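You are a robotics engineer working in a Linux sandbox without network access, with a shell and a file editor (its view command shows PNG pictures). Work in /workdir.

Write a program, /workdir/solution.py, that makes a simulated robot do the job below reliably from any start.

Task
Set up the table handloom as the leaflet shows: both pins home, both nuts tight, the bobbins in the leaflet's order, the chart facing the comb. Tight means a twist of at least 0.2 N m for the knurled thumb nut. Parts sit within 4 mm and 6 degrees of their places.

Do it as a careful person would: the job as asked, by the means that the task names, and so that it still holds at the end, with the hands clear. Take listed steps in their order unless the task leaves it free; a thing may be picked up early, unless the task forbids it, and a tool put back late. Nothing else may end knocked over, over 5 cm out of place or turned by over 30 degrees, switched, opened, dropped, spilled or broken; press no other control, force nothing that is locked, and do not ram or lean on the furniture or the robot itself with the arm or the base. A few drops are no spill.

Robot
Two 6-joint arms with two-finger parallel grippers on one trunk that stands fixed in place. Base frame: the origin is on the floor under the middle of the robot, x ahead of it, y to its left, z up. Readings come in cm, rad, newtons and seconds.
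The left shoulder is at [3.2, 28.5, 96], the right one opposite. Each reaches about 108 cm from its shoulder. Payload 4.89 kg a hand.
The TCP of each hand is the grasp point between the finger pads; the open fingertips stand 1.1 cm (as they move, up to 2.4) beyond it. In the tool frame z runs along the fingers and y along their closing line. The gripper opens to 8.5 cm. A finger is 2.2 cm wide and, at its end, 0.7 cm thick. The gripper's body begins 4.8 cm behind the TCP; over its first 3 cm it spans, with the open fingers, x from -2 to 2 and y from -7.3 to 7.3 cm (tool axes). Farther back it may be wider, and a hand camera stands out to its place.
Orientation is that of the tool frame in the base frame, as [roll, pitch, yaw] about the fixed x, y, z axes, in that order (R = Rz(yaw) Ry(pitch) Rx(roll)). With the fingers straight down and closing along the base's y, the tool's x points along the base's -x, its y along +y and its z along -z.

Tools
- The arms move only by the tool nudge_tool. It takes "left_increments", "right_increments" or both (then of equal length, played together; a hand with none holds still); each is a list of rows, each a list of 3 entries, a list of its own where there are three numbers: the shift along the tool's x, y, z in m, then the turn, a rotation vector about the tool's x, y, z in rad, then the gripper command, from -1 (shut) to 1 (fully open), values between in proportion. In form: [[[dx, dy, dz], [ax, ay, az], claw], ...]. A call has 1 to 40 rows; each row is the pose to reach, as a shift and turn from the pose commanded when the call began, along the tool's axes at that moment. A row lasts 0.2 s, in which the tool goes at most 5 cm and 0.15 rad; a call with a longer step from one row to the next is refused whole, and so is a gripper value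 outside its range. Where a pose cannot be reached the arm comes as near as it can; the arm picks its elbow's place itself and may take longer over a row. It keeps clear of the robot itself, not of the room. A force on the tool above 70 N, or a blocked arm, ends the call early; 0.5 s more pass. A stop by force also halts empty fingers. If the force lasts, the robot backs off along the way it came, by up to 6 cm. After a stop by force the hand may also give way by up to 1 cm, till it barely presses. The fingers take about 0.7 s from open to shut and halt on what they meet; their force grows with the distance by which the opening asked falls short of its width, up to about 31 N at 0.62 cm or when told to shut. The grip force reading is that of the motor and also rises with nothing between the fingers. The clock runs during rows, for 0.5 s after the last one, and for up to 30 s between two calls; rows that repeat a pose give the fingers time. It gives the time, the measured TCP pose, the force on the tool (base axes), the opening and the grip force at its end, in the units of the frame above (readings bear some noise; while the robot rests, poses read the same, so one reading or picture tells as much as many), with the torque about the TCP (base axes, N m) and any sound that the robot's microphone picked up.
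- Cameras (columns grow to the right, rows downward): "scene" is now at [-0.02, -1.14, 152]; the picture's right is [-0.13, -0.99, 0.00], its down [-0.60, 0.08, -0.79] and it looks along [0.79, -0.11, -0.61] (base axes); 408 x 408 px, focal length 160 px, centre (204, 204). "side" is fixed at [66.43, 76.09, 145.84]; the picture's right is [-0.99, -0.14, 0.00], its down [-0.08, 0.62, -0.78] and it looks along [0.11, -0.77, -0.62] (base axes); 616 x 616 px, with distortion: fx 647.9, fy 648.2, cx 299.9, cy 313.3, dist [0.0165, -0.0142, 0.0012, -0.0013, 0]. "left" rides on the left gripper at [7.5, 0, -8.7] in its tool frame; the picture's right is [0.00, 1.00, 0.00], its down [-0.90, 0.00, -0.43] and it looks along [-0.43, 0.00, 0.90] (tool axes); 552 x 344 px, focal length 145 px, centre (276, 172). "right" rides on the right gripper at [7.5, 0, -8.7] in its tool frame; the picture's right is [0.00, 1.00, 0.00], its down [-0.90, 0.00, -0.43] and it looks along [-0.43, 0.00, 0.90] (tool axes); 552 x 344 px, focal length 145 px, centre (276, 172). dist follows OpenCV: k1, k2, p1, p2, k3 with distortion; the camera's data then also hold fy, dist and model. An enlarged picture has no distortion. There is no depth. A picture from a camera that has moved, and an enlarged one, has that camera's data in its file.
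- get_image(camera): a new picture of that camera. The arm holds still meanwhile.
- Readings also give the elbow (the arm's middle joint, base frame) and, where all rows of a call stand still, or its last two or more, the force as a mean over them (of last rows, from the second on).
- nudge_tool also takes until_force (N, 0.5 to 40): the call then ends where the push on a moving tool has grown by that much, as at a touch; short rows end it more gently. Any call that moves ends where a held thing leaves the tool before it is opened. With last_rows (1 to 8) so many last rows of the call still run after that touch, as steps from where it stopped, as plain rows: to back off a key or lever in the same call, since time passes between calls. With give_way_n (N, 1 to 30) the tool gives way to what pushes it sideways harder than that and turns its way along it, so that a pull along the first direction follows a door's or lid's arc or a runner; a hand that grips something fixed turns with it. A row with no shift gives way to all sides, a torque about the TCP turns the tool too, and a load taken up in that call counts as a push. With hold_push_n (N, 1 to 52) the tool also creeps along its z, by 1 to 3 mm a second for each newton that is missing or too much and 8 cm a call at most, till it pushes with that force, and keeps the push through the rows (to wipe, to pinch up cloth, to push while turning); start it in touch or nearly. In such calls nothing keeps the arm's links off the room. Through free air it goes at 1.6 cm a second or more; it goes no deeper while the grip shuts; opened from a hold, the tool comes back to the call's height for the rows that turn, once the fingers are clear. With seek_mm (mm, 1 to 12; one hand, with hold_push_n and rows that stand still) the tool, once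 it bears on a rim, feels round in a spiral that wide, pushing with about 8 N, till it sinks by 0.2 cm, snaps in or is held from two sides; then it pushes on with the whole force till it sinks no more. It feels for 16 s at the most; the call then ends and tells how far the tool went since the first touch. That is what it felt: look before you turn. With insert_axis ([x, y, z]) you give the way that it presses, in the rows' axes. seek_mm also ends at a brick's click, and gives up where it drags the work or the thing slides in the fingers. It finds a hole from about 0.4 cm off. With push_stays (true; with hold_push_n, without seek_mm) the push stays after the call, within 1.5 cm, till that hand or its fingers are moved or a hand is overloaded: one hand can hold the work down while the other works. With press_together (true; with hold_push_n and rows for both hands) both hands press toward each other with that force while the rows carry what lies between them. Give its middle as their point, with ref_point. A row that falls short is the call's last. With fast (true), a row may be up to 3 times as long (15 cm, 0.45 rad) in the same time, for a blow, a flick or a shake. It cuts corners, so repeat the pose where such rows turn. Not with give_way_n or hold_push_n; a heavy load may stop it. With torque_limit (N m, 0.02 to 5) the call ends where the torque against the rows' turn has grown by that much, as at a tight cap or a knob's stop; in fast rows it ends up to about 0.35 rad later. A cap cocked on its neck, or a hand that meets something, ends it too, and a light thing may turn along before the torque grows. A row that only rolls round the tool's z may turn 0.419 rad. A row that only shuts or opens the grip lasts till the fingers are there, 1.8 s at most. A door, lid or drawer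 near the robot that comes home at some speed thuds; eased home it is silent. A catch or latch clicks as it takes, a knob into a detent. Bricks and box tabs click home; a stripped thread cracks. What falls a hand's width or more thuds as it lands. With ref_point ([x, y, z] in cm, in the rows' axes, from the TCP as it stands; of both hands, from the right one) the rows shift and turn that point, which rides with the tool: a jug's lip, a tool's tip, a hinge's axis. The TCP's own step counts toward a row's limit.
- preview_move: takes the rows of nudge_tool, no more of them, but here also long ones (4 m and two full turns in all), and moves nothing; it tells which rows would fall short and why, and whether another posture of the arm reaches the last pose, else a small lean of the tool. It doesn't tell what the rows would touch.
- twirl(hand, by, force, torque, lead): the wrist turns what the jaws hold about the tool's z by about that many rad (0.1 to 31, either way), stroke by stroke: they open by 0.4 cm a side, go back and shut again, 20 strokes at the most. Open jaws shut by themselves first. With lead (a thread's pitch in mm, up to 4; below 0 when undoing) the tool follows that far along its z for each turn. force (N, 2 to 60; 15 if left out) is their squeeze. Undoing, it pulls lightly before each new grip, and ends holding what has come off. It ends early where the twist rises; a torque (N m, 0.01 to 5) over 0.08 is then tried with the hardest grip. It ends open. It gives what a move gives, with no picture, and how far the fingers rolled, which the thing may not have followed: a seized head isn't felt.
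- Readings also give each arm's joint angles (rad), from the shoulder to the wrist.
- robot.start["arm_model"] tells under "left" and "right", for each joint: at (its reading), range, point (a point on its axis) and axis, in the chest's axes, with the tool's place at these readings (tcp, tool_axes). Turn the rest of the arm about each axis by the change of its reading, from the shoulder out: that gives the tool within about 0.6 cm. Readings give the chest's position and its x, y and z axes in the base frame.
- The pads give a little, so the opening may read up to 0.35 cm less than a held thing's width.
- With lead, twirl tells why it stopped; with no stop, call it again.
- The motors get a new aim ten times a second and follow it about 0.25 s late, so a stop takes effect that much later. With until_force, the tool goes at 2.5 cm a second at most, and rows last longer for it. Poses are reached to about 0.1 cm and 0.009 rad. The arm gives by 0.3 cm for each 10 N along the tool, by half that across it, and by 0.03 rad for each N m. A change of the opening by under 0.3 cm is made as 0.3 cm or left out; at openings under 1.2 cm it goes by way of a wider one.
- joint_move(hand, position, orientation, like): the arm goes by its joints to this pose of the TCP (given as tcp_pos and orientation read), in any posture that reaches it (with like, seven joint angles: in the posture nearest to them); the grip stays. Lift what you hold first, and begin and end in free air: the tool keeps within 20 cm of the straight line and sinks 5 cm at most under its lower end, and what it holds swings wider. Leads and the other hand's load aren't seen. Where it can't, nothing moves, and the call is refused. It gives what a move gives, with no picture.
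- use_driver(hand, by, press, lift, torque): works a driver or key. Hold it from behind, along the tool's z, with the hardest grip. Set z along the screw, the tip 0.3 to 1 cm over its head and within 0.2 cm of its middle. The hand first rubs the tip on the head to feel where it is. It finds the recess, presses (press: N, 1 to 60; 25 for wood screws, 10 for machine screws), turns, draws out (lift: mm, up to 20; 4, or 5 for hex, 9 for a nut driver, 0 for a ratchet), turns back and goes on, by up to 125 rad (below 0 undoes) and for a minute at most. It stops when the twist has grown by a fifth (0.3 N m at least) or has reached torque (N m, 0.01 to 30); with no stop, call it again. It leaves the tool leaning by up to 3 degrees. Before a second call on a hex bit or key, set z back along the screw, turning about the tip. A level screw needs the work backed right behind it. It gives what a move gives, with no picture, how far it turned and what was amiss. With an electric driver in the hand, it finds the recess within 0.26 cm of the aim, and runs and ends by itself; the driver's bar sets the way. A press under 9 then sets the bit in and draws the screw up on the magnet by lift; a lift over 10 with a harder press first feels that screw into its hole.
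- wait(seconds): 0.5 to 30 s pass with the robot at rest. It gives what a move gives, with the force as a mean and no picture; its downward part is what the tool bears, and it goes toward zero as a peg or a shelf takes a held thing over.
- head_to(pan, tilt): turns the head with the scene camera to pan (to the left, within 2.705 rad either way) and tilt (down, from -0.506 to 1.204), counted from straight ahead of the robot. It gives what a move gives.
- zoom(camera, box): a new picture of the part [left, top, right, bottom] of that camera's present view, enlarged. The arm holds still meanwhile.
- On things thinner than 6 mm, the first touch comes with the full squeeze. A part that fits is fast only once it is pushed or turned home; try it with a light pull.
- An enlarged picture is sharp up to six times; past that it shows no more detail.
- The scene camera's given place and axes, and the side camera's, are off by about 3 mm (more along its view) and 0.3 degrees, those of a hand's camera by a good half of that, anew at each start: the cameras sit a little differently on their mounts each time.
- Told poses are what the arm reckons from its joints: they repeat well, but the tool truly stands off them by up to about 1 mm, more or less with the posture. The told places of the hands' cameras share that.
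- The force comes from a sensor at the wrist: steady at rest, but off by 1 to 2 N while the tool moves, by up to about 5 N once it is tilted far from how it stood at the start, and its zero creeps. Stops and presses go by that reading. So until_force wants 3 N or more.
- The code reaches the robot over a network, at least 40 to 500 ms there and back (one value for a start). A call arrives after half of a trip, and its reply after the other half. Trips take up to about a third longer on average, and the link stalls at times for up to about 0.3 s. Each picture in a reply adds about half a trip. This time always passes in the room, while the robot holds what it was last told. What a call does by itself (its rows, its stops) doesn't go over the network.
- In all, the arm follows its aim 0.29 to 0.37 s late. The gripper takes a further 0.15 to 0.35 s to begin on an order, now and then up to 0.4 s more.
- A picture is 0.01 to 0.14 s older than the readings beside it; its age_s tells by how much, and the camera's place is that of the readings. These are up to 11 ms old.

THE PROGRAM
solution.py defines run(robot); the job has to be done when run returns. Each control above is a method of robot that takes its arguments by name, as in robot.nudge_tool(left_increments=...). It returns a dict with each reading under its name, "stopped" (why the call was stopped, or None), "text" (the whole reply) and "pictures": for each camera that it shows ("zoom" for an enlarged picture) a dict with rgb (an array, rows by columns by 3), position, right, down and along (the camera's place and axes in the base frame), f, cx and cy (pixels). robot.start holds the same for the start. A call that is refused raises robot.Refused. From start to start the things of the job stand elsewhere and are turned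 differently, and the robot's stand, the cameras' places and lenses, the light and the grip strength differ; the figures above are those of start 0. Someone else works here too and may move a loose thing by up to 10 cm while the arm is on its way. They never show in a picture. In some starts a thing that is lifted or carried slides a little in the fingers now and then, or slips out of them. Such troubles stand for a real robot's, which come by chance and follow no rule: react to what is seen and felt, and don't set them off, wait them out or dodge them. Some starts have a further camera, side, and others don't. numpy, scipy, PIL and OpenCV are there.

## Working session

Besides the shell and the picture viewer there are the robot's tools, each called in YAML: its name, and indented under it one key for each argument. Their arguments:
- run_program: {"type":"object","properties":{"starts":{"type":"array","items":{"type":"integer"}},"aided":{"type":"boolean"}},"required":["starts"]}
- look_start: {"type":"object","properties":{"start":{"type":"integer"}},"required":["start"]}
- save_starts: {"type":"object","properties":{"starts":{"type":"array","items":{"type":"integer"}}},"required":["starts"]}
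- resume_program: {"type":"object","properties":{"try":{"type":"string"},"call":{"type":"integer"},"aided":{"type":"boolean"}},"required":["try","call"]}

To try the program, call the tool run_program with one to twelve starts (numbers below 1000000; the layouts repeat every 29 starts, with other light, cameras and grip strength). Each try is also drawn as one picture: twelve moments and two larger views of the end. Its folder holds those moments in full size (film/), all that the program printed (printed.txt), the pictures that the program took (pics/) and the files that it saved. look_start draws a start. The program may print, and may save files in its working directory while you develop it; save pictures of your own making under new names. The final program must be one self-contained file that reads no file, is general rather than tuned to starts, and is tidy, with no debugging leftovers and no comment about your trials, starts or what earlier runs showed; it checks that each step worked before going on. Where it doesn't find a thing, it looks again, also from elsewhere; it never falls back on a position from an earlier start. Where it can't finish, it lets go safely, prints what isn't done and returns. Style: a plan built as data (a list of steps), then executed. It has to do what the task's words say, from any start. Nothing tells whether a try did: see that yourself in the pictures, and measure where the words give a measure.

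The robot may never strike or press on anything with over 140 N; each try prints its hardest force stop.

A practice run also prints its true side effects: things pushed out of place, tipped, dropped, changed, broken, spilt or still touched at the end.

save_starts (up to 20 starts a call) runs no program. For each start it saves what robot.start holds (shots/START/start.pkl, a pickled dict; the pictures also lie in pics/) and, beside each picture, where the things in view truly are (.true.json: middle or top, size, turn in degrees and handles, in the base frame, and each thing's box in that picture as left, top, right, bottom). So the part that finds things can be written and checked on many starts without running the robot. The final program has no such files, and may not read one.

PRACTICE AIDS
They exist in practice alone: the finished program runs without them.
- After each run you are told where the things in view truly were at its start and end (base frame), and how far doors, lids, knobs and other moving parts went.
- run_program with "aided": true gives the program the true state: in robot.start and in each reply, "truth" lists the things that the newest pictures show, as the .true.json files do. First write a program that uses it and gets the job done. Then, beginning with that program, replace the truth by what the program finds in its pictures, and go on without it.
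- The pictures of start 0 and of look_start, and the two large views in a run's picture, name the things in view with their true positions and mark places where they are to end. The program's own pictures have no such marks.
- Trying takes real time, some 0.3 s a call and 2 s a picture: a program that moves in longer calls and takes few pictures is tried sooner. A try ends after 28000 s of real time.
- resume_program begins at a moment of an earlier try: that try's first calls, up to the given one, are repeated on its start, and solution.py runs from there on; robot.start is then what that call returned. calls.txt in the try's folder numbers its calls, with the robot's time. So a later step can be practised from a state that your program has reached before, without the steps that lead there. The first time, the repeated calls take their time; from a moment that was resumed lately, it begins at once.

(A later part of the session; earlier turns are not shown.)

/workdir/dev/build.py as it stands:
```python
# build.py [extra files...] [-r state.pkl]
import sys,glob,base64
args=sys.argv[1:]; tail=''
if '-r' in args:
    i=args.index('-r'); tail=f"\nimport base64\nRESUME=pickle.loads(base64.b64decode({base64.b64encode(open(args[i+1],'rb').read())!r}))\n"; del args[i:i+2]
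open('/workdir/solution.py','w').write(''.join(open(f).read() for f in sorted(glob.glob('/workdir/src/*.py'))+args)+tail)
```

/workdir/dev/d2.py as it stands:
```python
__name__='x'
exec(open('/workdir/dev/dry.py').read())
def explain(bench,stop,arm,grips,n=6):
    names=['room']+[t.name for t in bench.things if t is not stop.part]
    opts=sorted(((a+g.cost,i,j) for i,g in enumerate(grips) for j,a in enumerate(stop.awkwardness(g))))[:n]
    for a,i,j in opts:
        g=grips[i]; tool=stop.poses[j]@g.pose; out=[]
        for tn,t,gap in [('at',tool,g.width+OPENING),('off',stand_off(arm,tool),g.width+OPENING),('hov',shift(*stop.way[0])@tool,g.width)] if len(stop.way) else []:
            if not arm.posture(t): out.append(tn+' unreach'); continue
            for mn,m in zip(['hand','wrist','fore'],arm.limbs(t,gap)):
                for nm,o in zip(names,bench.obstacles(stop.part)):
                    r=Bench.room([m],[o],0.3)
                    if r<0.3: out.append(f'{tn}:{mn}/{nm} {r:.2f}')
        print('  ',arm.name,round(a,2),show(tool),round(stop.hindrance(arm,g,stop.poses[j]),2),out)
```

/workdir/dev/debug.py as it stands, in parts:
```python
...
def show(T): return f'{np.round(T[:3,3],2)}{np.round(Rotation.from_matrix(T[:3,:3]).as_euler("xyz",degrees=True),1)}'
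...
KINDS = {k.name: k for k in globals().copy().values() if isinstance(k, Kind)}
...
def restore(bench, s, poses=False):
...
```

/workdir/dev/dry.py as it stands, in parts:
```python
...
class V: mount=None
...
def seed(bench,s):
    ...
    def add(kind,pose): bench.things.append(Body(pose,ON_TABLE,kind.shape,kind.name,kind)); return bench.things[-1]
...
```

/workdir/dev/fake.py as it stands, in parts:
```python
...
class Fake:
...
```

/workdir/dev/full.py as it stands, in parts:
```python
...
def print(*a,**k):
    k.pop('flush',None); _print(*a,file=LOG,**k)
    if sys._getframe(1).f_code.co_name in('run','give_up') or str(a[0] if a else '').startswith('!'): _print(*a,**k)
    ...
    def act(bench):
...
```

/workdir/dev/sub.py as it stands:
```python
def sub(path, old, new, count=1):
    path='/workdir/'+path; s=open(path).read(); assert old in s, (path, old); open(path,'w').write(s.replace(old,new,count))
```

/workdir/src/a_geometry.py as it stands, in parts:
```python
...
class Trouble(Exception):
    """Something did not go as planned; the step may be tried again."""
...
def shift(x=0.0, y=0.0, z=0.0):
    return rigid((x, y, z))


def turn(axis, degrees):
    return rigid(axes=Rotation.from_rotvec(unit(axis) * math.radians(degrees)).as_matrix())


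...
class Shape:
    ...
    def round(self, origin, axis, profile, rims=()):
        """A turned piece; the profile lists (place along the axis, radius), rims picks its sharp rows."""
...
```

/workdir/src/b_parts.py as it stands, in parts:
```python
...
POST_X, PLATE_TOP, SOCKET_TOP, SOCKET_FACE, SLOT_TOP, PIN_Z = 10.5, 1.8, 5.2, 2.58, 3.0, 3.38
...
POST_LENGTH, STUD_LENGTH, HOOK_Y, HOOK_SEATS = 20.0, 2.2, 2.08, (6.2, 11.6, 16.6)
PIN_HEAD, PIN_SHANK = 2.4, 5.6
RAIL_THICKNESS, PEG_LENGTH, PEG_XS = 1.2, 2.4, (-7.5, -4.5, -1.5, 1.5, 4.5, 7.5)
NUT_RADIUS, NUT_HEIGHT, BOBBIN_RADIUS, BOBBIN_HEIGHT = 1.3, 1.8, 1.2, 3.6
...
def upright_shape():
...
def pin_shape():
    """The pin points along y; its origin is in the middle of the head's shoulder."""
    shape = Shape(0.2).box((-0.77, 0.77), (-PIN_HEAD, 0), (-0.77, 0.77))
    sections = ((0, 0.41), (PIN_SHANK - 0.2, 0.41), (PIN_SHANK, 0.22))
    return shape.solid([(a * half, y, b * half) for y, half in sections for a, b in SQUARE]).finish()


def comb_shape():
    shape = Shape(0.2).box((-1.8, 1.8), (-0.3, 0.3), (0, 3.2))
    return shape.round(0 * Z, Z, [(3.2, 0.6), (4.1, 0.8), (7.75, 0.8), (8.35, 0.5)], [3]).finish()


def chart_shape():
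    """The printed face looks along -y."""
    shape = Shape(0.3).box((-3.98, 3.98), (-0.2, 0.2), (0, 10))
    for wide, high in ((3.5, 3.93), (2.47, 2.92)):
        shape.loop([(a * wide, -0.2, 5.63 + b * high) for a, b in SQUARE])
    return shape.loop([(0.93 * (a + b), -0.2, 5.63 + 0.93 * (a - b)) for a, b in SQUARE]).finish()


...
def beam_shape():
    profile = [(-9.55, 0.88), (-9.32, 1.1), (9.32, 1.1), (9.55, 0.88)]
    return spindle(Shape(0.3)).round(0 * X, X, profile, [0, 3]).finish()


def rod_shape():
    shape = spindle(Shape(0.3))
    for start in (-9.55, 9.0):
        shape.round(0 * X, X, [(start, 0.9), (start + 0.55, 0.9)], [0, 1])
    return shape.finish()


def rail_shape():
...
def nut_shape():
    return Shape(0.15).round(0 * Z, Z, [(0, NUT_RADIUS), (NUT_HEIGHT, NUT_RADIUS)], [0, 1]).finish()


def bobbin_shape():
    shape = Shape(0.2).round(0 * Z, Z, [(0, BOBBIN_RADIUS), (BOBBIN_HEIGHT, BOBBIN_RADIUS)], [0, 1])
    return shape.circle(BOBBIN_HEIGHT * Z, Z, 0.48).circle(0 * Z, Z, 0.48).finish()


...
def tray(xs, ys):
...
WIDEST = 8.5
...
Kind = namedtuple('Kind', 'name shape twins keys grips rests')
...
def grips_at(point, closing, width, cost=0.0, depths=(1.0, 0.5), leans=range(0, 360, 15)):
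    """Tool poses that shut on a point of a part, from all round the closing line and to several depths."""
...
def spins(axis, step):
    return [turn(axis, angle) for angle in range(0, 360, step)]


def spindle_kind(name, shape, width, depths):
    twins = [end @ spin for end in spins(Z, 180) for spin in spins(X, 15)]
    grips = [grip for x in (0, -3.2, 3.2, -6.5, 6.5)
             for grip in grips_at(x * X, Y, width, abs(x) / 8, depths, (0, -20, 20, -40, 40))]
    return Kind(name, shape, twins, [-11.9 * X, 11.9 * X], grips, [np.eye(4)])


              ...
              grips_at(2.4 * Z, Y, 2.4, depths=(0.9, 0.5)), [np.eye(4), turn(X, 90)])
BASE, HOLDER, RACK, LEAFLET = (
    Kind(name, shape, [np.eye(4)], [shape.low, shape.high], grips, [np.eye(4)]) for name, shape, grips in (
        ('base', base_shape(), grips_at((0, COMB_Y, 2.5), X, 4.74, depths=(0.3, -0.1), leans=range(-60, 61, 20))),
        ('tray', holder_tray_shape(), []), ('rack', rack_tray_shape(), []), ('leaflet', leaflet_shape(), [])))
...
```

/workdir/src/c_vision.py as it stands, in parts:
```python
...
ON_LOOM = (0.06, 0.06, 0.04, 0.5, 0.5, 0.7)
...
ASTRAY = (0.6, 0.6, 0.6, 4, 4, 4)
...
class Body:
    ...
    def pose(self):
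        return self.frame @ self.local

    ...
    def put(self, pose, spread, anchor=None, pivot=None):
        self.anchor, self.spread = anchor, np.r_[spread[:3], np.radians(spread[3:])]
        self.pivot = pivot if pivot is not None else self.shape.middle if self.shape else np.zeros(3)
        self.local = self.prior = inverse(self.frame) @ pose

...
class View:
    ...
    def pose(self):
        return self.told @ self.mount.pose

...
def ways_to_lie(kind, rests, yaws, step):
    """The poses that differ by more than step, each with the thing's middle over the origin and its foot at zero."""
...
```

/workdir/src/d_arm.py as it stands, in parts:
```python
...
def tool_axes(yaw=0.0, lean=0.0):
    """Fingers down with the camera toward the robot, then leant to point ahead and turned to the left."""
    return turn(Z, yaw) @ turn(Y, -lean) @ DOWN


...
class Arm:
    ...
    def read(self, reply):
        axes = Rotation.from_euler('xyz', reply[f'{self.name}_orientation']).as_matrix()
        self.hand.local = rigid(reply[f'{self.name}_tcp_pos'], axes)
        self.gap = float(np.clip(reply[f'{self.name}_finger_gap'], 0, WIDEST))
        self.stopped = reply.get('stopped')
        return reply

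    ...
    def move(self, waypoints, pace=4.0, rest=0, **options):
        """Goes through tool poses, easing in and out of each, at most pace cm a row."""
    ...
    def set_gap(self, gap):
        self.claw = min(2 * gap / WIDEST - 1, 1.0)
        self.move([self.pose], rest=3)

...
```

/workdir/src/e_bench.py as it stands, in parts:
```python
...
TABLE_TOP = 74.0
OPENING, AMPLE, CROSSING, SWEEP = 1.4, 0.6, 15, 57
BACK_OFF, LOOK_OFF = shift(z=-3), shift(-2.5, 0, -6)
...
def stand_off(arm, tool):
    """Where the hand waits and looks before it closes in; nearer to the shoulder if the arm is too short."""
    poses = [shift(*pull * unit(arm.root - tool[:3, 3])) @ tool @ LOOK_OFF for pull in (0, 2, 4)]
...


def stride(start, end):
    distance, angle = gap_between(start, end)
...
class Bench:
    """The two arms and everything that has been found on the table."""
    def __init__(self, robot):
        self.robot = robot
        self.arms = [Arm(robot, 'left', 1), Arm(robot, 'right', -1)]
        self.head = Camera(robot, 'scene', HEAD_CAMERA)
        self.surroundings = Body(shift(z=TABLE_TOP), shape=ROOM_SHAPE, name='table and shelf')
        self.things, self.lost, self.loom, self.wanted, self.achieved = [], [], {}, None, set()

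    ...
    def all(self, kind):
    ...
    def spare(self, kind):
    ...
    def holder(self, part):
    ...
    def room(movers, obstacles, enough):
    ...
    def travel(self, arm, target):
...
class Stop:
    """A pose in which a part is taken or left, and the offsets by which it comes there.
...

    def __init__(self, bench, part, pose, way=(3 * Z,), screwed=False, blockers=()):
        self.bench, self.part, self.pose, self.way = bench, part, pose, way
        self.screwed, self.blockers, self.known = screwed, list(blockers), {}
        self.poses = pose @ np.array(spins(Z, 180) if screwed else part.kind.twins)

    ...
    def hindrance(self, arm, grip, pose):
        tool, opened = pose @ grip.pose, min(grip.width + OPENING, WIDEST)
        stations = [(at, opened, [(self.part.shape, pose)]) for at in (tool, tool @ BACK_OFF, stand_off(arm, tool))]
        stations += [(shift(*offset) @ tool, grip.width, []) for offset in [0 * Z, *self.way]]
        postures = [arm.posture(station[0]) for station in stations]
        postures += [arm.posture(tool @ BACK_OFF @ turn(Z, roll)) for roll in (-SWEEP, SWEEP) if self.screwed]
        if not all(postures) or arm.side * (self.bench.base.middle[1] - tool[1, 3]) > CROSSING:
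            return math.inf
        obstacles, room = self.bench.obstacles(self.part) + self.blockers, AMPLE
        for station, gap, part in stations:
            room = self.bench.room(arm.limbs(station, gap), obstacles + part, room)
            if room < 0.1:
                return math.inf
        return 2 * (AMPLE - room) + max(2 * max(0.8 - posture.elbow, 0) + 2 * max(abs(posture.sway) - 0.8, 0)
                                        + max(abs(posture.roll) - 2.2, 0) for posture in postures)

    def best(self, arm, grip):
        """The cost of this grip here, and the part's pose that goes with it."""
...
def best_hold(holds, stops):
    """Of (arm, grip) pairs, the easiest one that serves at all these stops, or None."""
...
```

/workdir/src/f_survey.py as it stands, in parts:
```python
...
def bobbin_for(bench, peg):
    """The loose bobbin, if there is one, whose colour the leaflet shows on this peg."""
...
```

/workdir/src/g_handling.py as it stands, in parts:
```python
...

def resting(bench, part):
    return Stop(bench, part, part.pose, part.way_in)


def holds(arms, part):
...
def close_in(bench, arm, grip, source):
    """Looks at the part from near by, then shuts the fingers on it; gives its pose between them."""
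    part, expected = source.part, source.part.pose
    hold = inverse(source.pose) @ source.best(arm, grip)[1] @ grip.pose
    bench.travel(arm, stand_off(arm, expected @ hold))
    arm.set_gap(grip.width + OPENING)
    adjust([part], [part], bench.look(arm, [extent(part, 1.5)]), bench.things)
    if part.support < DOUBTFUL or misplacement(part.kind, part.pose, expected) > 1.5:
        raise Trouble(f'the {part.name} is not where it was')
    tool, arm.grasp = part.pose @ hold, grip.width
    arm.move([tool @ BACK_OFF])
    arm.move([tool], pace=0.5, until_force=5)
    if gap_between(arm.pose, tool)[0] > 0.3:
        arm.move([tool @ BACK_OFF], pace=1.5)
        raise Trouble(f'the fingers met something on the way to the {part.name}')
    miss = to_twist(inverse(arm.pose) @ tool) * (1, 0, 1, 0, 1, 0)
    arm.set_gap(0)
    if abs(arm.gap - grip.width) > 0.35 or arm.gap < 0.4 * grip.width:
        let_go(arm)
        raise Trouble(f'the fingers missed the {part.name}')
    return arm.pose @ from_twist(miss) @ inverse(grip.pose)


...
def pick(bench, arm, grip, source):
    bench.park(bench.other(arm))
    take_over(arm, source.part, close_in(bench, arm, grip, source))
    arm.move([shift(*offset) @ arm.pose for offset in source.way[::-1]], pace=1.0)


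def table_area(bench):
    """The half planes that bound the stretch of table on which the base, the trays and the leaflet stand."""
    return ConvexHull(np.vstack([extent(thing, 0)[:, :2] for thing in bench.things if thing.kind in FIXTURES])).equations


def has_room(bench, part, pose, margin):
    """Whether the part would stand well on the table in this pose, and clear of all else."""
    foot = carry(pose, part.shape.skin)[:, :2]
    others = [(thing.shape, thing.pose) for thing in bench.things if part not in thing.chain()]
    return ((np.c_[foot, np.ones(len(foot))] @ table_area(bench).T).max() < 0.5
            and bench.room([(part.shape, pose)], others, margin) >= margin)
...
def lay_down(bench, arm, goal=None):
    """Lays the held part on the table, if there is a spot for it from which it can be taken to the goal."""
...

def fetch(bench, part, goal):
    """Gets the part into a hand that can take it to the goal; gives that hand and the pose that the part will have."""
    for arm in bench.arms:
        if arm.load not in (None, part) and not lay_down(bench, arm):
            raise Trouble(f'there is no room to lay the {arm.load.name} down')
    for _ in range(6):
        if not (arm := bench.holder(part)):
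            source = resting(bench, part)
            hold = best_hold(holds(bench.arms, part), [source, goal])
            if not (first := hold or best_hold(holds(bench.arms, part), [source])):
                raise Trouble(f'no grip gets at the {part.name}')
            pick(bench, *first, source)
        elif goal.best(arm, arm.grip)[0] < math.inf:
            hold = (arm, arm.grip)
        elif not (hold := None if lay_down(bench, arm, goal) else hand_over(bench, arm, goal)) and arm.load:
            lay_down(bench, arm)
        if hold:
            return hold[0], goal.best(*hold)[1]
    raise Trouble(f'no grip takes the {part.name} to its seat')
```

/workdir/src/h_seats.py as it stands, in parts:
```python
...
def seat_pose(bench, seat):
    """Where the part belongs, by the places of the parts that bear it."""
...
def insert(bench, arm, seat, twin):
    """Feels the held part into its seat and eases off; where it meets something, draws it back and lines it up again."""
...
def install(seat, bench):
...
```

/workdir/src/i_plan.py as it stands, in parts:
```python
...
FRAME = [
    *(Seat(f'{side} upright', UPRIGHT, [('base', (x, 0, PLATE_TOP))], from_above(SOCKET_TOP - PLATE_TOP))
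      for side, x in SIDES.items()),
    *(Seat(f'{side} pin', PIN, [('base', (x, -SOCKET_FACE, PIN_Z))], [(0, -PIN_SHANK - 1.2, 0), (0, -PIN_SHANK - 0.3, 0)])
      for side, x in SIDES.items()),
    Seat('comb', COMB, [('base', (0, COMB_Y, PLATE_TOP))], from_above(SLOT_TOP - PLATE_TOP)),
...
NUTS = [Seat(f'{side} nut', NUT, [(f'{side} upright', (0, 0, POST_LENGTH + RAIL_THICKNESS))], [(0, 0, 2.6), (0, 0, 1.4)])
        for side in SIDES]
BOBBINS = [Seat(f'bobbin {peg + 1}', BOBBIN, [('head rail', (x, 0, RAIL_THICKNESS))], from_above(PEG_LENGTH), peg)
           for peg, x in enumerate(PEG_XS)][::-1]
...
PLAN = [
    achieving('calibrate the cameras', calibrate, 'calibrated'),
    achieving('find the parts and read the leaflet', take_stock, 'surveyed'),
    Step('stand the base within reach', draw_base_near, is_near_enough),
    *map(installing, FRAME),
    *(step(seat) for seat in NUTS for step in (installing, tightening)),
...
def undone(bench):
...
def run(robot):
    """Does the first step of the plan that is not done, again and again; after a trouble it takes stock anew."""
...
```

View /workdir/v/a.png

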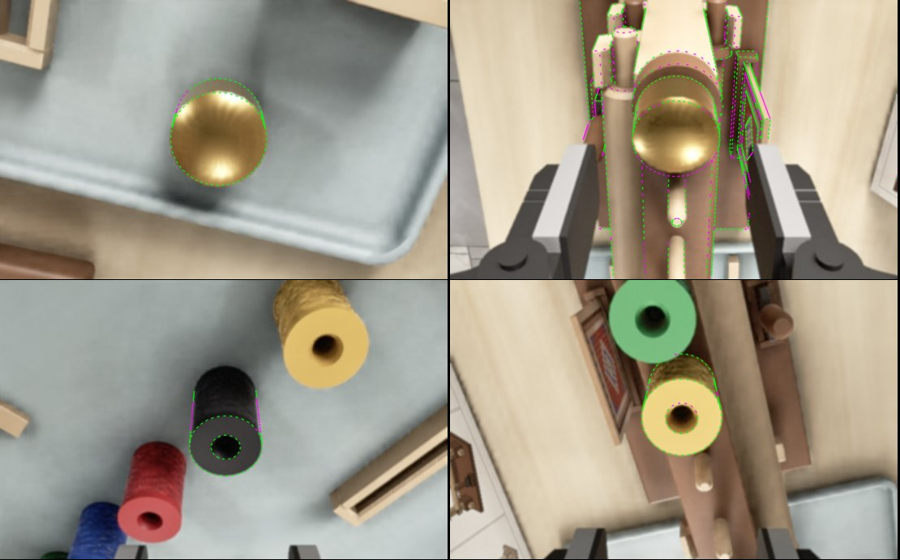

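```bash
cd /workdir; python3 - <<'E'
import sys; sys.path.insert(0,'dev')
from sub import sub
B='src/b_parts.py'
sub(B,"profile = [(-9.55, 0.88), (-9.32, 1.1), (9.32, 1.1), (9.55, 0.88)]","profile = [(-9.55, 0.9), (-9.32, 1.125), (9.32, 1.125), (9.55, 0.9)]")
s=open(B).read()
a=s.index("def spindle_kind"); b=s.index("BASE, HOLDER, RACK, LEAFLET = (")
s=s[:a]+'''def spindle_kind(name, shape, width, depths, last_resorts=()):
    twins = [end @ spin for end in spins(Z, 180) for spin in spins(X, 15)]
    grips = [grip for x in (0, 3.2, 6.5) for grip in grips_at(x * X, Y, width, x / 8, depths, (0, -20, 20, -40, 40))]
    grips += grips_at(10.9 * X, Y, 1.0, 4, (0.6, 0.3, 0.15), (0,))
    return Kind(name, shape, twins, [-11.9 * X, 11.9 * X], grips + list(last_resorts), [np.eye(4)])


def rail_grips(x):
    """Across the head rail's width; for a rail that has rolled over, across its corners or by an edge."""
    middle, cost, tilts = np.array([x, 0, RAIL_THICKNESS / 2]), x / 6, (0, -20, 20)
    grips = grips_at(middle, Y, 2.54, cost, (1.2, 0.8, 0.4), tilts + (-40, 40, 160, 180, 200))
    for roll in (-25, 25):
        grips += [grip._replace(pose=shift(*middle) @ turn(X, roll) @ grip.pose)
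                  for grip in grips_at(0 * X, Y, 2.7, cost + 2, (0.7, 0.4), np.add(tilts, 180))]
    for roll in (-90, 90):
        grips += [grip._replace(pose=shift(*middle) @ turn(X, roll) @ grip.pose)
                  for grip in grips_at(0.95 * Z, Y, RAIL_THICKNESS, cost + 1, (0.5,), tilts)]
    return grips


SHALLOW = (0.1, -0.25)
UPRIGHT = Kind('upright', upright_shape(), [np.eye(4)], [0 * Z, POST_LENGTH * Z, 3 * Y],
               grips_at(18.4 * Z, X, 1.6) + grips_at(14 * Z, X, 1.6, 1) + grips_at(19.2 * Z, Y, 3, 1.5)
               + grips_at(14.05 * Z, Y, 3, 1.5) + grips_at(8.85 * Z, Y, 3, 2) + grips_at(14.05 * Z, Y, 3, 3, SHALLOW),
               [np.eye(4), turn(Y, 90), turn(Y, -90)])
PIN = Kind('pin', pin_shape(), spins(Y, 90), [-PIN_HEAD * Y, PIN_SHANK * Y],
           grips_at(-1.45 * Y, X, 1.6, depths=(0.6, 0.3, 0), leans=np.arange(-60, 61, 7.5))
           + [grip for y in (1.5, 3, 4.5) for grip in grips_at(y * Y, X, 0.82, 3 + y / 5, (0.4, 0.15), (0,))]
           + grips_at(1.6 * Y, Y, PIN_HEAD + PIN_SHANK, 5, (0.4, 0.15), (0, -15, 15)), [np.eye(4)])
COMB = Kind('comb', comb_shape(), spins(Z, 180), [-1.8 * X, 1.8 * X, 8 * Z],
            grips_at(6.5 * Z, X, 1.6) + grips_at(6.5 * Z, Y, 1.6, 0.2) + grips_at(6 * Z, X, 1.6, 2, SHALLOW),
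            [np.eye(4), turn(X, 90)])
CHART = Kind('chart', chart_shape(), [np.eye(4)], [-4 * X, 4 * X, 10 * Z],
             [grip for x in (0, -2.6, 2.6) for grip in grips_at((x, 0, 8.6), Y, 0.4, abs(x) / 8)]
             + grips_at(8.6 * Z, X, 7.96, 5, (1.0,)) + grips_at(4.5 * Z, X, 7.96, 6, (0.5, 0.09), (-90, 90)),
             [np.eye(4), turn(X, 90), turn(X, -90)])
BEAM = spindle_kind('beam', beam_shape(), 2.2, (1.3, 0.8, 0.5))
ROD = spindle_kind('rod', rod_shape(), 1.0, (1.1, 0.75, 0.5, 0.3), grips_at((9.275, 0, 0.9), X, 0.55, 5, (0.29,), (0,)))
RAIL = Kind('head rail', rail_shape(), spins(Z, 180), [-POST_X * X, POST_X * X, 3 * Z],
            [grip for x in (0, 3, 6) for grip in rail_grips(x)], [turn(X, roll) for roll in (0, 90, 120, 150, 180)])
NUT = Kind('nut', nut_shape(), spins(Z, 15), [0 * Z, NUT_HEIGHT * Z],
           grips_at(0.9 * Z, Y, 2.6, depths=(0.5, 0.2, -0.1)), [np.eye(4), turn(X, 90)])
BOBBIN = Kind('bobbin', bobbin_shape(), spins(Z, 15), [0 * Z, BOBBIN_HEIGHT * Z],
              grips_at(2.4 * Z, Y, 2.4, depths=(0.9, 0.5)) + grips_at(2.2 * Z, Y, 2.4, 1, (0.2,)), [np.eye(4), turn(X, 90)])
'''+s[b:]
open(B,'w').write(s)

Ee='src/e_bench.py'
sub(Ee,"OPENING, AMPLE, CROSSING, SWEEP = 1.4, 0.6, 15, 57","OPENING, SNUG, AMPLE, CROSSING, SWEEP = 1.4, 0.6, 0.6, 15, 57")
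sub(Ee,"self.things, self.lost, self.loom, self.wanted, self.achieved = [], [], {}, None, set()","self.things, self.lost, self.tried, self.loom, self.wanted, self.achieved = [], [], [], {}, None, set()")
sub(Ee,"""screwed=False, blockers=()):
        self.bench, self.part, self.pose, self.way = bench, part, pose, way""","""opening=OPENING, screwed=False, blockers=()):
        self.bench, self.part, self.pose, self.way, self.opening = bench, part, pose, way, opening""")
sub(Ee,"""        tool, opened = pose @ grip.pose, min(grip.width + OPENING, WIDEST)""","""        \"\"\"What speaks against a grip here: little room, a strained arm, and having been tried in vain before.\"\"\"
        tool, opened = pose @ grip.pose, min(grip.width + self.opening, WIDEST)""")
sub(Ee,"""        return 2 * (AMPLE - room) + max(2 * max(0.8 - posture.elbow, 0) + 2 * max(abs(posture.sway) - 0.8, 0)
                                        + max(abs(posture.roll) - 2.2, 0) for posture in postures)""","""        strain = max(2 * max(0.8 - posture.elbow, 0) + 2 * max(abs(posture.sway) - 0.8, 0) + max(abs(posture.roll) - 2.2, 0)
                     for posture in postures)
        return 2 * (AMPLE - room) + strain + 0.7 * sum(stride(tool, other) < 2.5 for other in self.bench.tried)""")

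G='src/g_handling.py'
sub(G,'''def resting(bench, part):
    return Stop(bench, part, part.pose, part.way_in)
''','''def resting(bench, part, opening=OPENING):
    return Stop(bench, part, part.pose, part.way_in, opening)
''')
sub(G,"""    bench.travel(arm, stand_off(arm, expected @ hold))
    arm.set_gap(grip.width + OPENING)""","""    bench.tried.append(expected @ hold)
    bench.travel(arm, stand_off(arm, expected @ hold))
    arm.set_gap(grip.width + source.opening)""")
sub(G,"""    arm.move([shift(*offset) @ arm.pose for offset in source.way[::-1]], pace=1.0)
""","""    arm.move([shift(*offset) @ arm.pose for offset in source.way[::-1]], pace=1.0)
    bench.tried.pop()


def take_up(bench, part, goals):
    \"\"\"Picks the part up if any grip gets at it; gives the hold if that serves at the goals as well.\"\"\"
    sources = [resting(bench, part, opening) for opening in (OPENING, SNUG)]
    for onward, source in itertools.product((goals, []), sources):
        if hold := best_hold(holds(bench.arms, part), [source] + onward):
            pick(bench, *hold, source)
            return hold if onward else None
    return None
""")
sub(G,'''def fetch(bench''','''def make_room(bench, part):
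    """Lays aside the nearest loose part that hems this one in."""
    def distance(other):
        return bench.room([(part.shape, part.pose)], [(other.shape, other.pose)], 5)

    neighbours = [other for kind in (BOBBIN, NUT, PIN, BEAM, ROD, RAIL) for other in bench.spare(kind) if other is not part]
    for other in sorted((other for other in neighbours if distance(other) < 5), key=distance):
        take_up(bench, other, [])
        if arm := bench.holder(other):
            return lay_down(bench, arm)
    return None


def fetch(bench''')
sub(G,"""            source = resting(bench, part)
            hold = best_hold(holds(bench.arms, part), [source, goal])
            if not (first := hold or best_hold(holds(bench.arms, part), [source])):
                raise Trouble(f'no grip gets at the {part.name}')
            pick(bench, *first, source)
""","""            hold = take_up(bench, part, [goal])
            if not bench.holder(part) and not make_room(bench, part):
                raise Trouble(f'no grip gets at the {part.name}')
""")
sub(G,"for _ in range(6):\n        if not (arm := bench.holder(part)):","for _ in range(8):\n        if not (arm := bench.holder(part)):")
E
cat > dev/d3.py <<'E'
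# dry run from a saved state: d3.py run call
__name__='x'
exec(open('/workdir/dev/d2.py').read())
_pick=pick
def pick(bench,arm,grip,source):
    print(f'  pick {source.part.name} {arm.name} w{grip.width} cost{grip.cost:.1f} open{source.opening} {show(source.best(arm,grip)[1]@grip.pose)}',flush=True); _pick(bench,arm,grip,source)
def load_state(run,call):
    f=Fake(int(run.split('start')[1])%29); bench=Bench(f); restore(bench,pickle.load(open(f'/workdir/runs/{run}/state_{call}.pkl','rb')),poses=True)
    f.width=lambda h:bench.arms[h=='right'].grasp
    for a in bench.arms: f.r[a.name+'_tcp_pos']=a.pose[:3,3]; f.r[a.name+'_orientation']=Rotation.from_matrix(a.pose[:3,:3]).as_euler('xyz'); f.r[a.name+'_finger_gap']=a.gap
    bench.achieved.add('surveyed'); return bench
def steps(bench,n=1):
    for step in undone(bench)[:n]:
        t=time.process_time()
        try: step.act(bench); print('\n ok',step.name,round(time.process_time()-t))
        except Trouble as e: print('\n TROUBLE',step.name,e,round(time.process_time()-t)); return False
    return True
if len(sys.argv)>2 and 'start' in sys.argv[1]: steps(load_state(sys.argv[1],int(sys.argv[2])),int(sys.argv[3]) if len(sys.argv)>3 else 1)
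E
python3 dev/d3.py 019_start0 99; python3 dev/d3.py 019_start20 185
```

```text
  pick pin left w8.0 cost5.3 open1.4 [71.06 24.   76.34][-175.6    1.1  179.3]
  lay_down left True;  pick pin left w1.6 cost0.6 open1.4 [70.   -3.97 76.99][180.   22.5 -90. ]

 ok put the right pin in place 2
  pick rod right w0.55 cost5.0 open1.4 [ 84.38 -46.67  78.03][179.6  -0.   91.8]
  lay_down right True;  pick rod left w1.0 cost1.3 open1.4 [64.    3.2  77.01][-180.    0.  -90.]

 ok put the back rod in place 19
```

```bash
cd /workdir; cat > dev/upto.py <<'E'

def upto(name): del PLAN[next(i for i,s in enumerate(PLAN) if name in s.name)+1:]
E
echo "upto('back rod')" > dev/x.py; python3 dev/build.py dev/debug.py dev/full.py dev/upto.py dev/x.py -r runs/019_start20/state_185.pkl
cat > dev/d4.py <<'E'
# toppled parts at random places: d4.py kindname n
import sys; args=sys.argv[1:]; sys.argv=sys.argv[:1]
exec(open('/workdir/dev/d3.py').read())
_ho=hand_over
rng=np.random.default_rng(int(args[1]))
for name in args[0].split(','):
  for trial in range(int(args[2])):
    s=int(rng.choice([0,3,5,6,7,8,10,11,12,14])); f=Fake(s); bench=Bench(f); seed(bench,s); f.width=lambda h:bench.arms[h=='right'].grasp
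    for a in bench.arms: a.hand.local=shift(78,27*a.side,110)@tool_axes(0,10); f.r[a.name+'_tcp_pos']=a.pose[:3,3]; f.r[a.name+'_orientation']=Rotation.from_matrix(a.pose[:3,:3]).as_euler('xyz')
    bench.achieved.add('surveyed'); kind=KINDS[name]; seats=FRAME+NUTS+BOBBINS; first=[x for x in seats if x.kind is kind][int(rng.integers(2))*-1]
    for seat in seats[:seats.index(first)]:
        p=(bench.spare(seat.kind) if seat.peg is None else bobbin_for(bench,seat.peg))[0]; p.put(seat_pose(bench,seat),ON_LOOM,bench.base); bench.loom[seat.name]=p
    part=(bench.spare(kind) if first.peg is None else bobbin_for(bench,first.peg))[0]; at=part.middle.copy(); tray=bench.all(HOLDER)[0]
    while True:
        rest=kind.rests[-1 if rng.random()<.5 or len(kind.rests)<2 else 1]; p=ways_to_lie(kind,[rest],[rng.uniform(0,360)],1)[0]; xy=at[:2]+rng.uniform(-10,10,2)
        p=shift(*xy,74)@p
        if bench.room([(kind.shape,p)],[(tray.shape,tray.pose)],0.0)<-0.01: p=shift(z=.62)@p
        if bench.room([(kind.shape,p)],[(t.shape,t.pose) for t in bench.things if t is not part],0.0)>=-0.01: break
    part.put(p,ASTRAY); print('==',name,s,show(p),flush=True); t=time.process_time()
    for o in bench.spare(kind):
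        if o is not part and first.peg is None: o.kind=o.kind._replace(name='x')
    try: install(first,bench); print('\n   ok',round(time.process_time()-t),flush=True)
    except Trouble as e: print('\n   TROUBLE',e,round(time.process_time()-t),flush=True)
E
(python3 dev/d4.py chart,upright,comb 1 4 > /tmp/d4a.txt 2>&1 &) ; (python3 dev/d4.py bobbin,nut,pin 1 4 > /tmp/d4b.txt 2>&1 &); sleep 1
```

```text
(no output)
```

resume_program:
  try: "019_start20"
  call: 185

```text
start 20: the program ran to its end; ended at 473 s after 97 calls; force stops 0; side effects: none; picture: runs/020_start20/film.png
truly, at the start (base frame, cm): loom base middle [75.5, -2.0, 76.6], turned -90.0 degrees; locking pin middle [63.5, 34.3, 75.4], turned -1.0 degrees; loom upright middle [85.8, 22.9, 85.7], turned -91.0 degrees; locking pin middle [63.3, 20.8, 75.4], turned -1.0 degrees; loom upright middle [86.1, 35.9, 85.7], turned -91.0 degrees; warp beam middle [74.5, -29.0, 76.7], turned 0.0 degrees; warp beam middle [74.5, -34.0, 76.7], turned 0.0 degrees; head rail middle [73.8, -21.6, 77.4], turned 165.0 degrees; heddle rod middle [75.0, -47.1, 74.9], turned 1.0 degrees; red wool bobbin middle [69.7, 25.5, 76.4], turned -91.0 degrees; blue wool bobbin middle [69.6, 21.1, 76.4], turned -91.0 degrees; yellow wool bobbin middle [69.8, 34.3, 76.4], turned -91.0 degrees; cream wool bobbin middle [69.9, 38.7, 76.4], turned -91.0 degrees; green wool bobbin middle [69.5, 16.7, 76.4], turned -91.0 degrees; black wool bobbin middle [69.7, 29.9, 76.4], turned -91.0 degrees; carpet chart middle [77.5, 33.5, 79.6], turned -91.0 degrees
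truly, at the end (base frame, cm): loom base middle [75.6, -2.0, 76.6], turned -90.0 degrees; locking pin middle [74.6, -12.5, 77.3], turned -90.0 degrees; loom upright middle [75.6, 8.5, 86.9], turned -90.0 degrees; locking pin middle [74.7, 8.4, 77.3], turned -90.0 degrees; loom upright middle [75.6, -12.5, 86.9], turned -90.0 degrees; warp beam middle [73.5, -2.0, 82.5], turned 90.0 degrees; warp beam middle [74.5, -34.0, 76.7], turned 0.0 degrees; head rail middle [73.8, -21.6, 77.4], turned 165.0 degrees; heddle rod middle [77.6, -2.0, 87.9], turned 90.0 degrees; red wool bobbin middle [69.7, 25.5, 76.4], turned -91.0 degrees; blue wool bobbin middle [69.6, 21.1, 76.4], turned -91.0 degrees; yellow wool bobbin middle [69.8, 34.3, 76.4], turned -91.0 degrees; cream wool bobbin middle [69.9, 38.7, 76.4], turned -91.0 degrees; green wool bobbin middle [69.5, 16.7, 76.4], turned -91.0 degrees; black wool bobbin middle [69.7, 29.9, 76.4], turned -91.0 degrees; carpet chart middle [81.3, -2.0, 80.8], turned -90.0 degrees
[call 17-25 t339] put the back rod in place: the rod slipped out of the fingers
! lost rod 0.76/2.2 at [ 74.89 -47.11  77.82]
[call 41-50 t381] put the back rod in place: the fingers missed the rod
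the loom is set up
end call 97 t472.3 cpu51
```

```bash
cd /workdir; grep -v "stock\|mounts" runs/020_start20/log.txt | cut -c1-200; cat /tmp/d4a.txt /tmp/d4b.txt | grep -v '^$' | cut -c1-150
```

```text
== find the parts and read the leaflet call 3 t307.6 cpu1
== put the back rod in place call 17 t307.6 cpu2
 > close_in t325.1 right
  fit1 rod 0.76/2.2 d[-0.22 -0.02 -0.12][-0.   0.3 -1. ]
  t334.8 right -> [ 84.2  -47.01  77.82][-179.8    0.    90.5] err[-0.01  0.03  0.01] F[-0.7, 0.1, 0.9] gap1.92 
put the back rod in place: the rod slipped out of the fingers
== find the parts and read the leaflet call 25 t339.0 cpu15
! lost rod 0.76/2.2 at [ 74.89 -47.11  77.82]
== put the back rod in place call 41 t346.3 cpu17
 > close_in t363.7 right
  fit2 rod 0.56/2.2 d[-0.02  0.17 -0.05][ 0.  -0.   1.7]
  t374.4 right -> [ 84.51 -46.28  78.01][-179.5    0.   -87.8] err[-0.03 -0.04 -0.  ] F[-0.1, 0.4, 0.7] gap1.99 
put the back rod in place: the fingers missed the rod
== find the parts and read the leaflet call 50 t380.6 cpu29
== put the back rod in place call 66 t387.8 cpu30
 > close_in t403.7 right
  fit3 rod 0.61/2.2 d[-0.14 -0.11 -0.24][-0.   1.2 -1. ]
  t413.9 right -> [ 84.34 -47.75  77.5 ][179.  -15.   90.7] err[ 0.03 -0.05  0.2 ] F[-1.4, -0.7, 5.3] gap1.99 
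 > lay_down t417.7 right
  t432.0 right -> [63.16  9.28 77.87][180.   15.2 180. ] err[ 0.04 -0.02  0.06] F[0.1, -0.3, 0.9] gap0.53 
 > close_in t443.9 left
  fit4 rod 0.81/2.3 d[-0.45  0.01 -0.05][-0.6  0.   1.5]
  t454.2 left -> [63.47  3.23 76.93][180.   -0.6 -88.5] err[-0.01 -0.01 -0.  ] F[0.3, -0.2, 0.4] gap2.4 
 > line_up t457.8 left back rod
  fit5 base 0.69/7.1 d[-0.15 -0.06 -0.11][-0.  0.  0.]; rod 0.80/7.9 d[-0.08 -0.1   0.01][0.5 0.1 0.1]; upright 0.68/4.7 d[-0.17 -0.05 -0.09][-0.   0.1 -0. ]; upright 0.78/6.7 d[-0.16 -0.1  -0.09][-0.
  t468.2 left -> [77.12  1.24 89.7 ][-165.    -0.6  -90.2] err[-0.01 -0.    0.15] F[0.5, 0.0, 2.6] gap0.96 
 > check_seated t472.3 left back rod rod
  fit6 base 0.68/7.0 d[-0.    0.06  0.03][ 0.1 -0.   0. ]; rod 0.73/6.4 d[-0.04  0.04  0.04][-0.2 -0.   0.1]; upright 0.73/6.2 d[-0.    0.05  0.04][-0.  0.  0.]; upright 0.78/6.2 d[-0.01  0.06  0.01][
  offset_from_seat [ 0.02 -0.08  0.03] support 0.73 moved [-0.  0. -0.] 0.0deg
  fit7 rod 0.72/6.4 d[-0.07 -0.02  0.02][-0.1  0.  -0.2]
the loom is set up
end call 97 t472.3 cpu51
== chart 7 [74.42 34.49 74.82][-90.    0.   -4.8]
  pick bobbin left w2.4 cost0.0 open1.4 [69.3  35.7  78.47][-180.    0.  135.]
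  lay_down left True;  pick bobbin left w2.4 cost0.0 open1.4 [69.03 39.83 78.42][-180.   15. -135.]
  lay_down left True;  pick chart left w7.96 cost6.3 open1.4 [74.8  38.98 75.96][180.    0.  -94.8]
  lay_down left False;  hand_over left True;
   ok 8
== chart 3 [70.5  24.2  74.82][90.   0.  80.6]
  pick nut left w2.6 cost0.3 open1.4 [81.25 16.53 77.66][180.    0.  102.1]
  lay_down left True;  pick bobbin left w2.4 cost0.0 open1.4 [67.72 21.11 78.47][-180.     0.  -137.9]
  lay_down left True;  pick nut left w2.6 cost0.0 open1.4 [81.87 29.04 77.36][ 180.     0.  -152.9]
  lay_down left True;  pick bobbin left w2.4 cost0.0 open1.4 [67.66 25.25 78.42][-180.    15.  -137.9]
  lay_down left True;  pick bobbin left w2.4 cost0.0 open1.4 [67.88 29.64 78.42][-180.    15.  -137.9]
  lay_down left True;  pick bobbin left w2.4 cost0.0 open1.4 [67.18 16.92 78.42][-180.    15.   147.1]
  lay_down left True;  pick bobbin left w2.4 cost0.0 open1.4 [68.1  34.04 78.42][-180.    15.  -137.9]
  lay_down left True;
   TROUBLE no grip gets at the chart 10
== chart 12 [81.11 24.52 74.82][-90.    0.    3.7]
  pick bobbin left w2.4 cost0.0 open1.4 [74.3  34.5  78.47][-180.    0.  135.]
  lay_down left True;  pick bobbin left w2.4 cost0.0 open1.4 [74.03 30.37 78.42][-180.   15.  135.]
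  lay_down left True;  pick chart left w7.96 cost6.3 open1.4 [80.82 29.01 75.96][180.    0.   93.7]
  lay_down left False;  hand_over left True;
   ok 9
== chart 7 [79.11 44.42 74.82][ 90.    0.  -25.1]
  pick chart left w7.96 cost6.3 open1.4 [77.2  40.34 75.96][-180.     0.  -115.1]
  lay_down left False;  hand_over left True;
   ok 7
== upright 12 [99.9  37.46 74.79][-156.8   90.     0. ]
  pick upright left w3 cost1.8 open1.4 [82.25 45.04 76.62][-180.    -0.   156.8]
  lay_down left False;  hand_over left True;
   ok 7
== upright 0 [97.3   8.49 74.79][-92.5 -90.    0. ]
   TROUBLE no grip gets at the upright 1
== upright 5 [96.14  4.59 74.79][-95.3 -90.    0. ]
   TROUBLE no grip gets at the upright 1
== upright 12 [104.67  37.39  74.79][-165.1   90.     0. ]
  pick upright left w3 cost1.8 open1.4 [86.11 42.32 76.62][180.   -0.  165.1]
  lay_down left False;  hand_over left True;
   ok 7
== comb 14 [78.6  34.49 75.42][ 90.    0.  -37.6]
  pick bobbin left w2.4 cost0.0 open1.4 [72.16 30.7  78.47][180.   0. 134.]
  lay_down left True;  pick comb left w1.6 cost0.3 open1.4 [74.63 29.34 77.33][-180.    -0.  -127.6]
  lay_down left True;  pick comb right w1.6 cost2.3 open1.4 [64.    5.85 77.1 ][180. -30.  90.]
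   ok 6
== comb 0 [78.27 21.84 75.42][90.   0.  61.2]
  pick comb left w1.6 cost0.3 open0.6 [83.97 18.71 77.33][180.    0.  151.2]
  lay_down left True;  pick comb left w1.6 cost2.3 open1.4 [67.   -3.15 77.1 ][180. -30.  90.]
   ok 3
== comb 8 [78.66 36.08 75.42][  90.     0.  -140.6]
  pick bobbin left w2.4 cost0.0 open1.4 [71.52 40.1  78.47][-180.     0.  -135.5]
  lay_down left True;  pick comb left w1.6 cost2.0 open1.4 [74.12 41.6  77.42][180.   30.  129.4]
  lay_down left True;  pick comb left w1.6 cost0.0 open1.4 [69.64 -6.   81.86][180.  15. 180.]
   ok 4
== comb 6 [81.08 20.48 75.42][ 90.    0.  -92.5]
  pick comb left w1.6 cost2.3 open1.4 [73.76 20.8  77.72][180.   30.  177.5]
  lay_down left True;  pick comb left w1.6 cost0.0 open1.4 [61.    0.   81.91][180.   0. -90.]
   ok 2
== bobbin 7 [69.07 33.14 75.82][ 90.   0. -62.]
  pick bobbin left w2.4 cost0.3 open1.4 [66.13 31.57 77.44][ 180.   30. -152.]
   ok 2
== bobbin 0 [71.1  29.36 75.82][  90.     0.  -166.3]
  pick bobbin left w2.4 cost1.0 open1.4 [70.22 32.99 77.35][-180.   -45.   -76.3]
   ok 2
== bobbin 3 [65.57 29.61 75.82][ 90.    0.  -89.9]
  pick bobbin left w2.4 cost0.3 open1.4 [62.23 29.6  77.44][ 180.    30.  -179.9]
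   ok 2
== bobbin 3 [70.54 20.76 75.82][ 90.    0.  -99.1]
  pick bobbin left w2.4 cost0.3 open1.4 [67.25 21.28 77.44][180.   30.  170.9]
   ok 1
== nut 11 [91.97 20.64 75.92][  90.     0.  -139.3]
  pick nut left w2.6 cost0.6 open1.4 [90.97 21.8  78.29][180.   15.  130.7]
  lay_down left False;  hand_over left False;  lay_down left True;  pick nut left w2.6 cost0.3 open1.4 [63.44  0.   77.38][-165.    0.  -90.]
  lay_down left False;  hand_over left False;  lay_down left True;  pick nut left w2.6 cost0.3 open1.4 [63.44  0.   77.38][-165.    0.  -90.]
  lay_down left False;  hand_over left False;  lay_down left True;  pick nut left w2.6 cost0.3 open1.4 [63.44  0.   77.38][-165.    0.  -90.]
  lay_down left False;  hand_over left False;  lay_down left True;
   TROUBLE no grip takes the nut to its seat 23
== nut 11 [90.64 13.47 75.92][  90.     0.  -100.8]
  pick nut left w2.6 cost0.6 open1.4 [89.13 13.76 78.29][180.   15.  169.2]
  lay_down left False;  hand_over left True;
   ok 11
== nut 7 [82.05 38.03 75.92][ 90.    0.  -37.9]
  pick nut left w2.6 cost0.0 open1.4 [81.49 37.32 77.78][ 180.    -0.  -127.9]
  lay_down left False;  hand_over left False;  lay_down left True;  pick nut left w2.6 cost0.0 open1.4 [61.    0.   77.16][-180.    0.   90.]
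  lay_down left False;  hand_over left False;  lay_down left True;  pick nut left w2.6 cost0.0 open1.4 [61.    0.   77.16][-180.    0.   90.]
  lay_down left False;  hand_over left False;  lay_down left True;  pick nut left w2.6 cost0.0 open1.4 [61.    0.   77.16][-180.    0.   90.]
  lay_down left False;  hand_over left False;  lay_down left True;
   TROUBLE no grip takes the nut to its seat 19
== nut 12 [83.26 24.85 75.92][90.   0.   2.1]
  pick nut left w2.6 cost0.6 open1.4 [83.31 23.32 78.29][180.  -15.   92.1]
  lay_down left False;  hand_over left False;  lay_down left True;  pick nut left w2.6 cost0.0 open1.4 [69.52 -0.   77.09][180.  15. 180.]
  lay_down left False;  hand_over left False;  lay_down left True;  pick nut left w2.6 cost0.0 open1.4 [69.52 -0.   77.09][180.  15. 180.]
  lay_down left False;  hand_over left False;  lay_down left True;  pick nut left w2.6 cost0.0 open1.4 [69.52 -0.   77.09][180.  15. 180.]
  lay_down left False;  hand_over left False;  lay_down left True;
   TROUBLE no grip takes the nut to its seat 16
== pin 10 [57.72 22.65 74.77][   0.     0.  -164.3]
  pick pin left w1.6 cost0.6 open1.4 [57.   25.2  76.85][180.   30.  105.7]
   ok 1
== pin 0 [69.22 25.12 75.39][  0.    0.  164.1]
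  pick pin left w0.82 cost3.3 open1.4 [68.81 23.68 77.4 ][-180.     0.  -105.9]
  lay_down left True;  pick pin left w1.6 cost0.6 open1.4 [70.   -3.97 76.99][180.   22.5 -90. ]
   ok 3
== pin 10 [64.5  17.53 75.39][ 0.   0.  27.8]
  pick pin left w1.6 cost0.6 open1.4 [65.6  15.43 77.61][180.   22.5 -62.2]
   ok 1
== pin 5 [57.51 19.86 74.77][  0.    0.  -55.1]
  pick pin left w1.6 cost0.6 open1.4 [55.57 18.5  76.99][-180.    22.5 -145.1]
   ok 1
```

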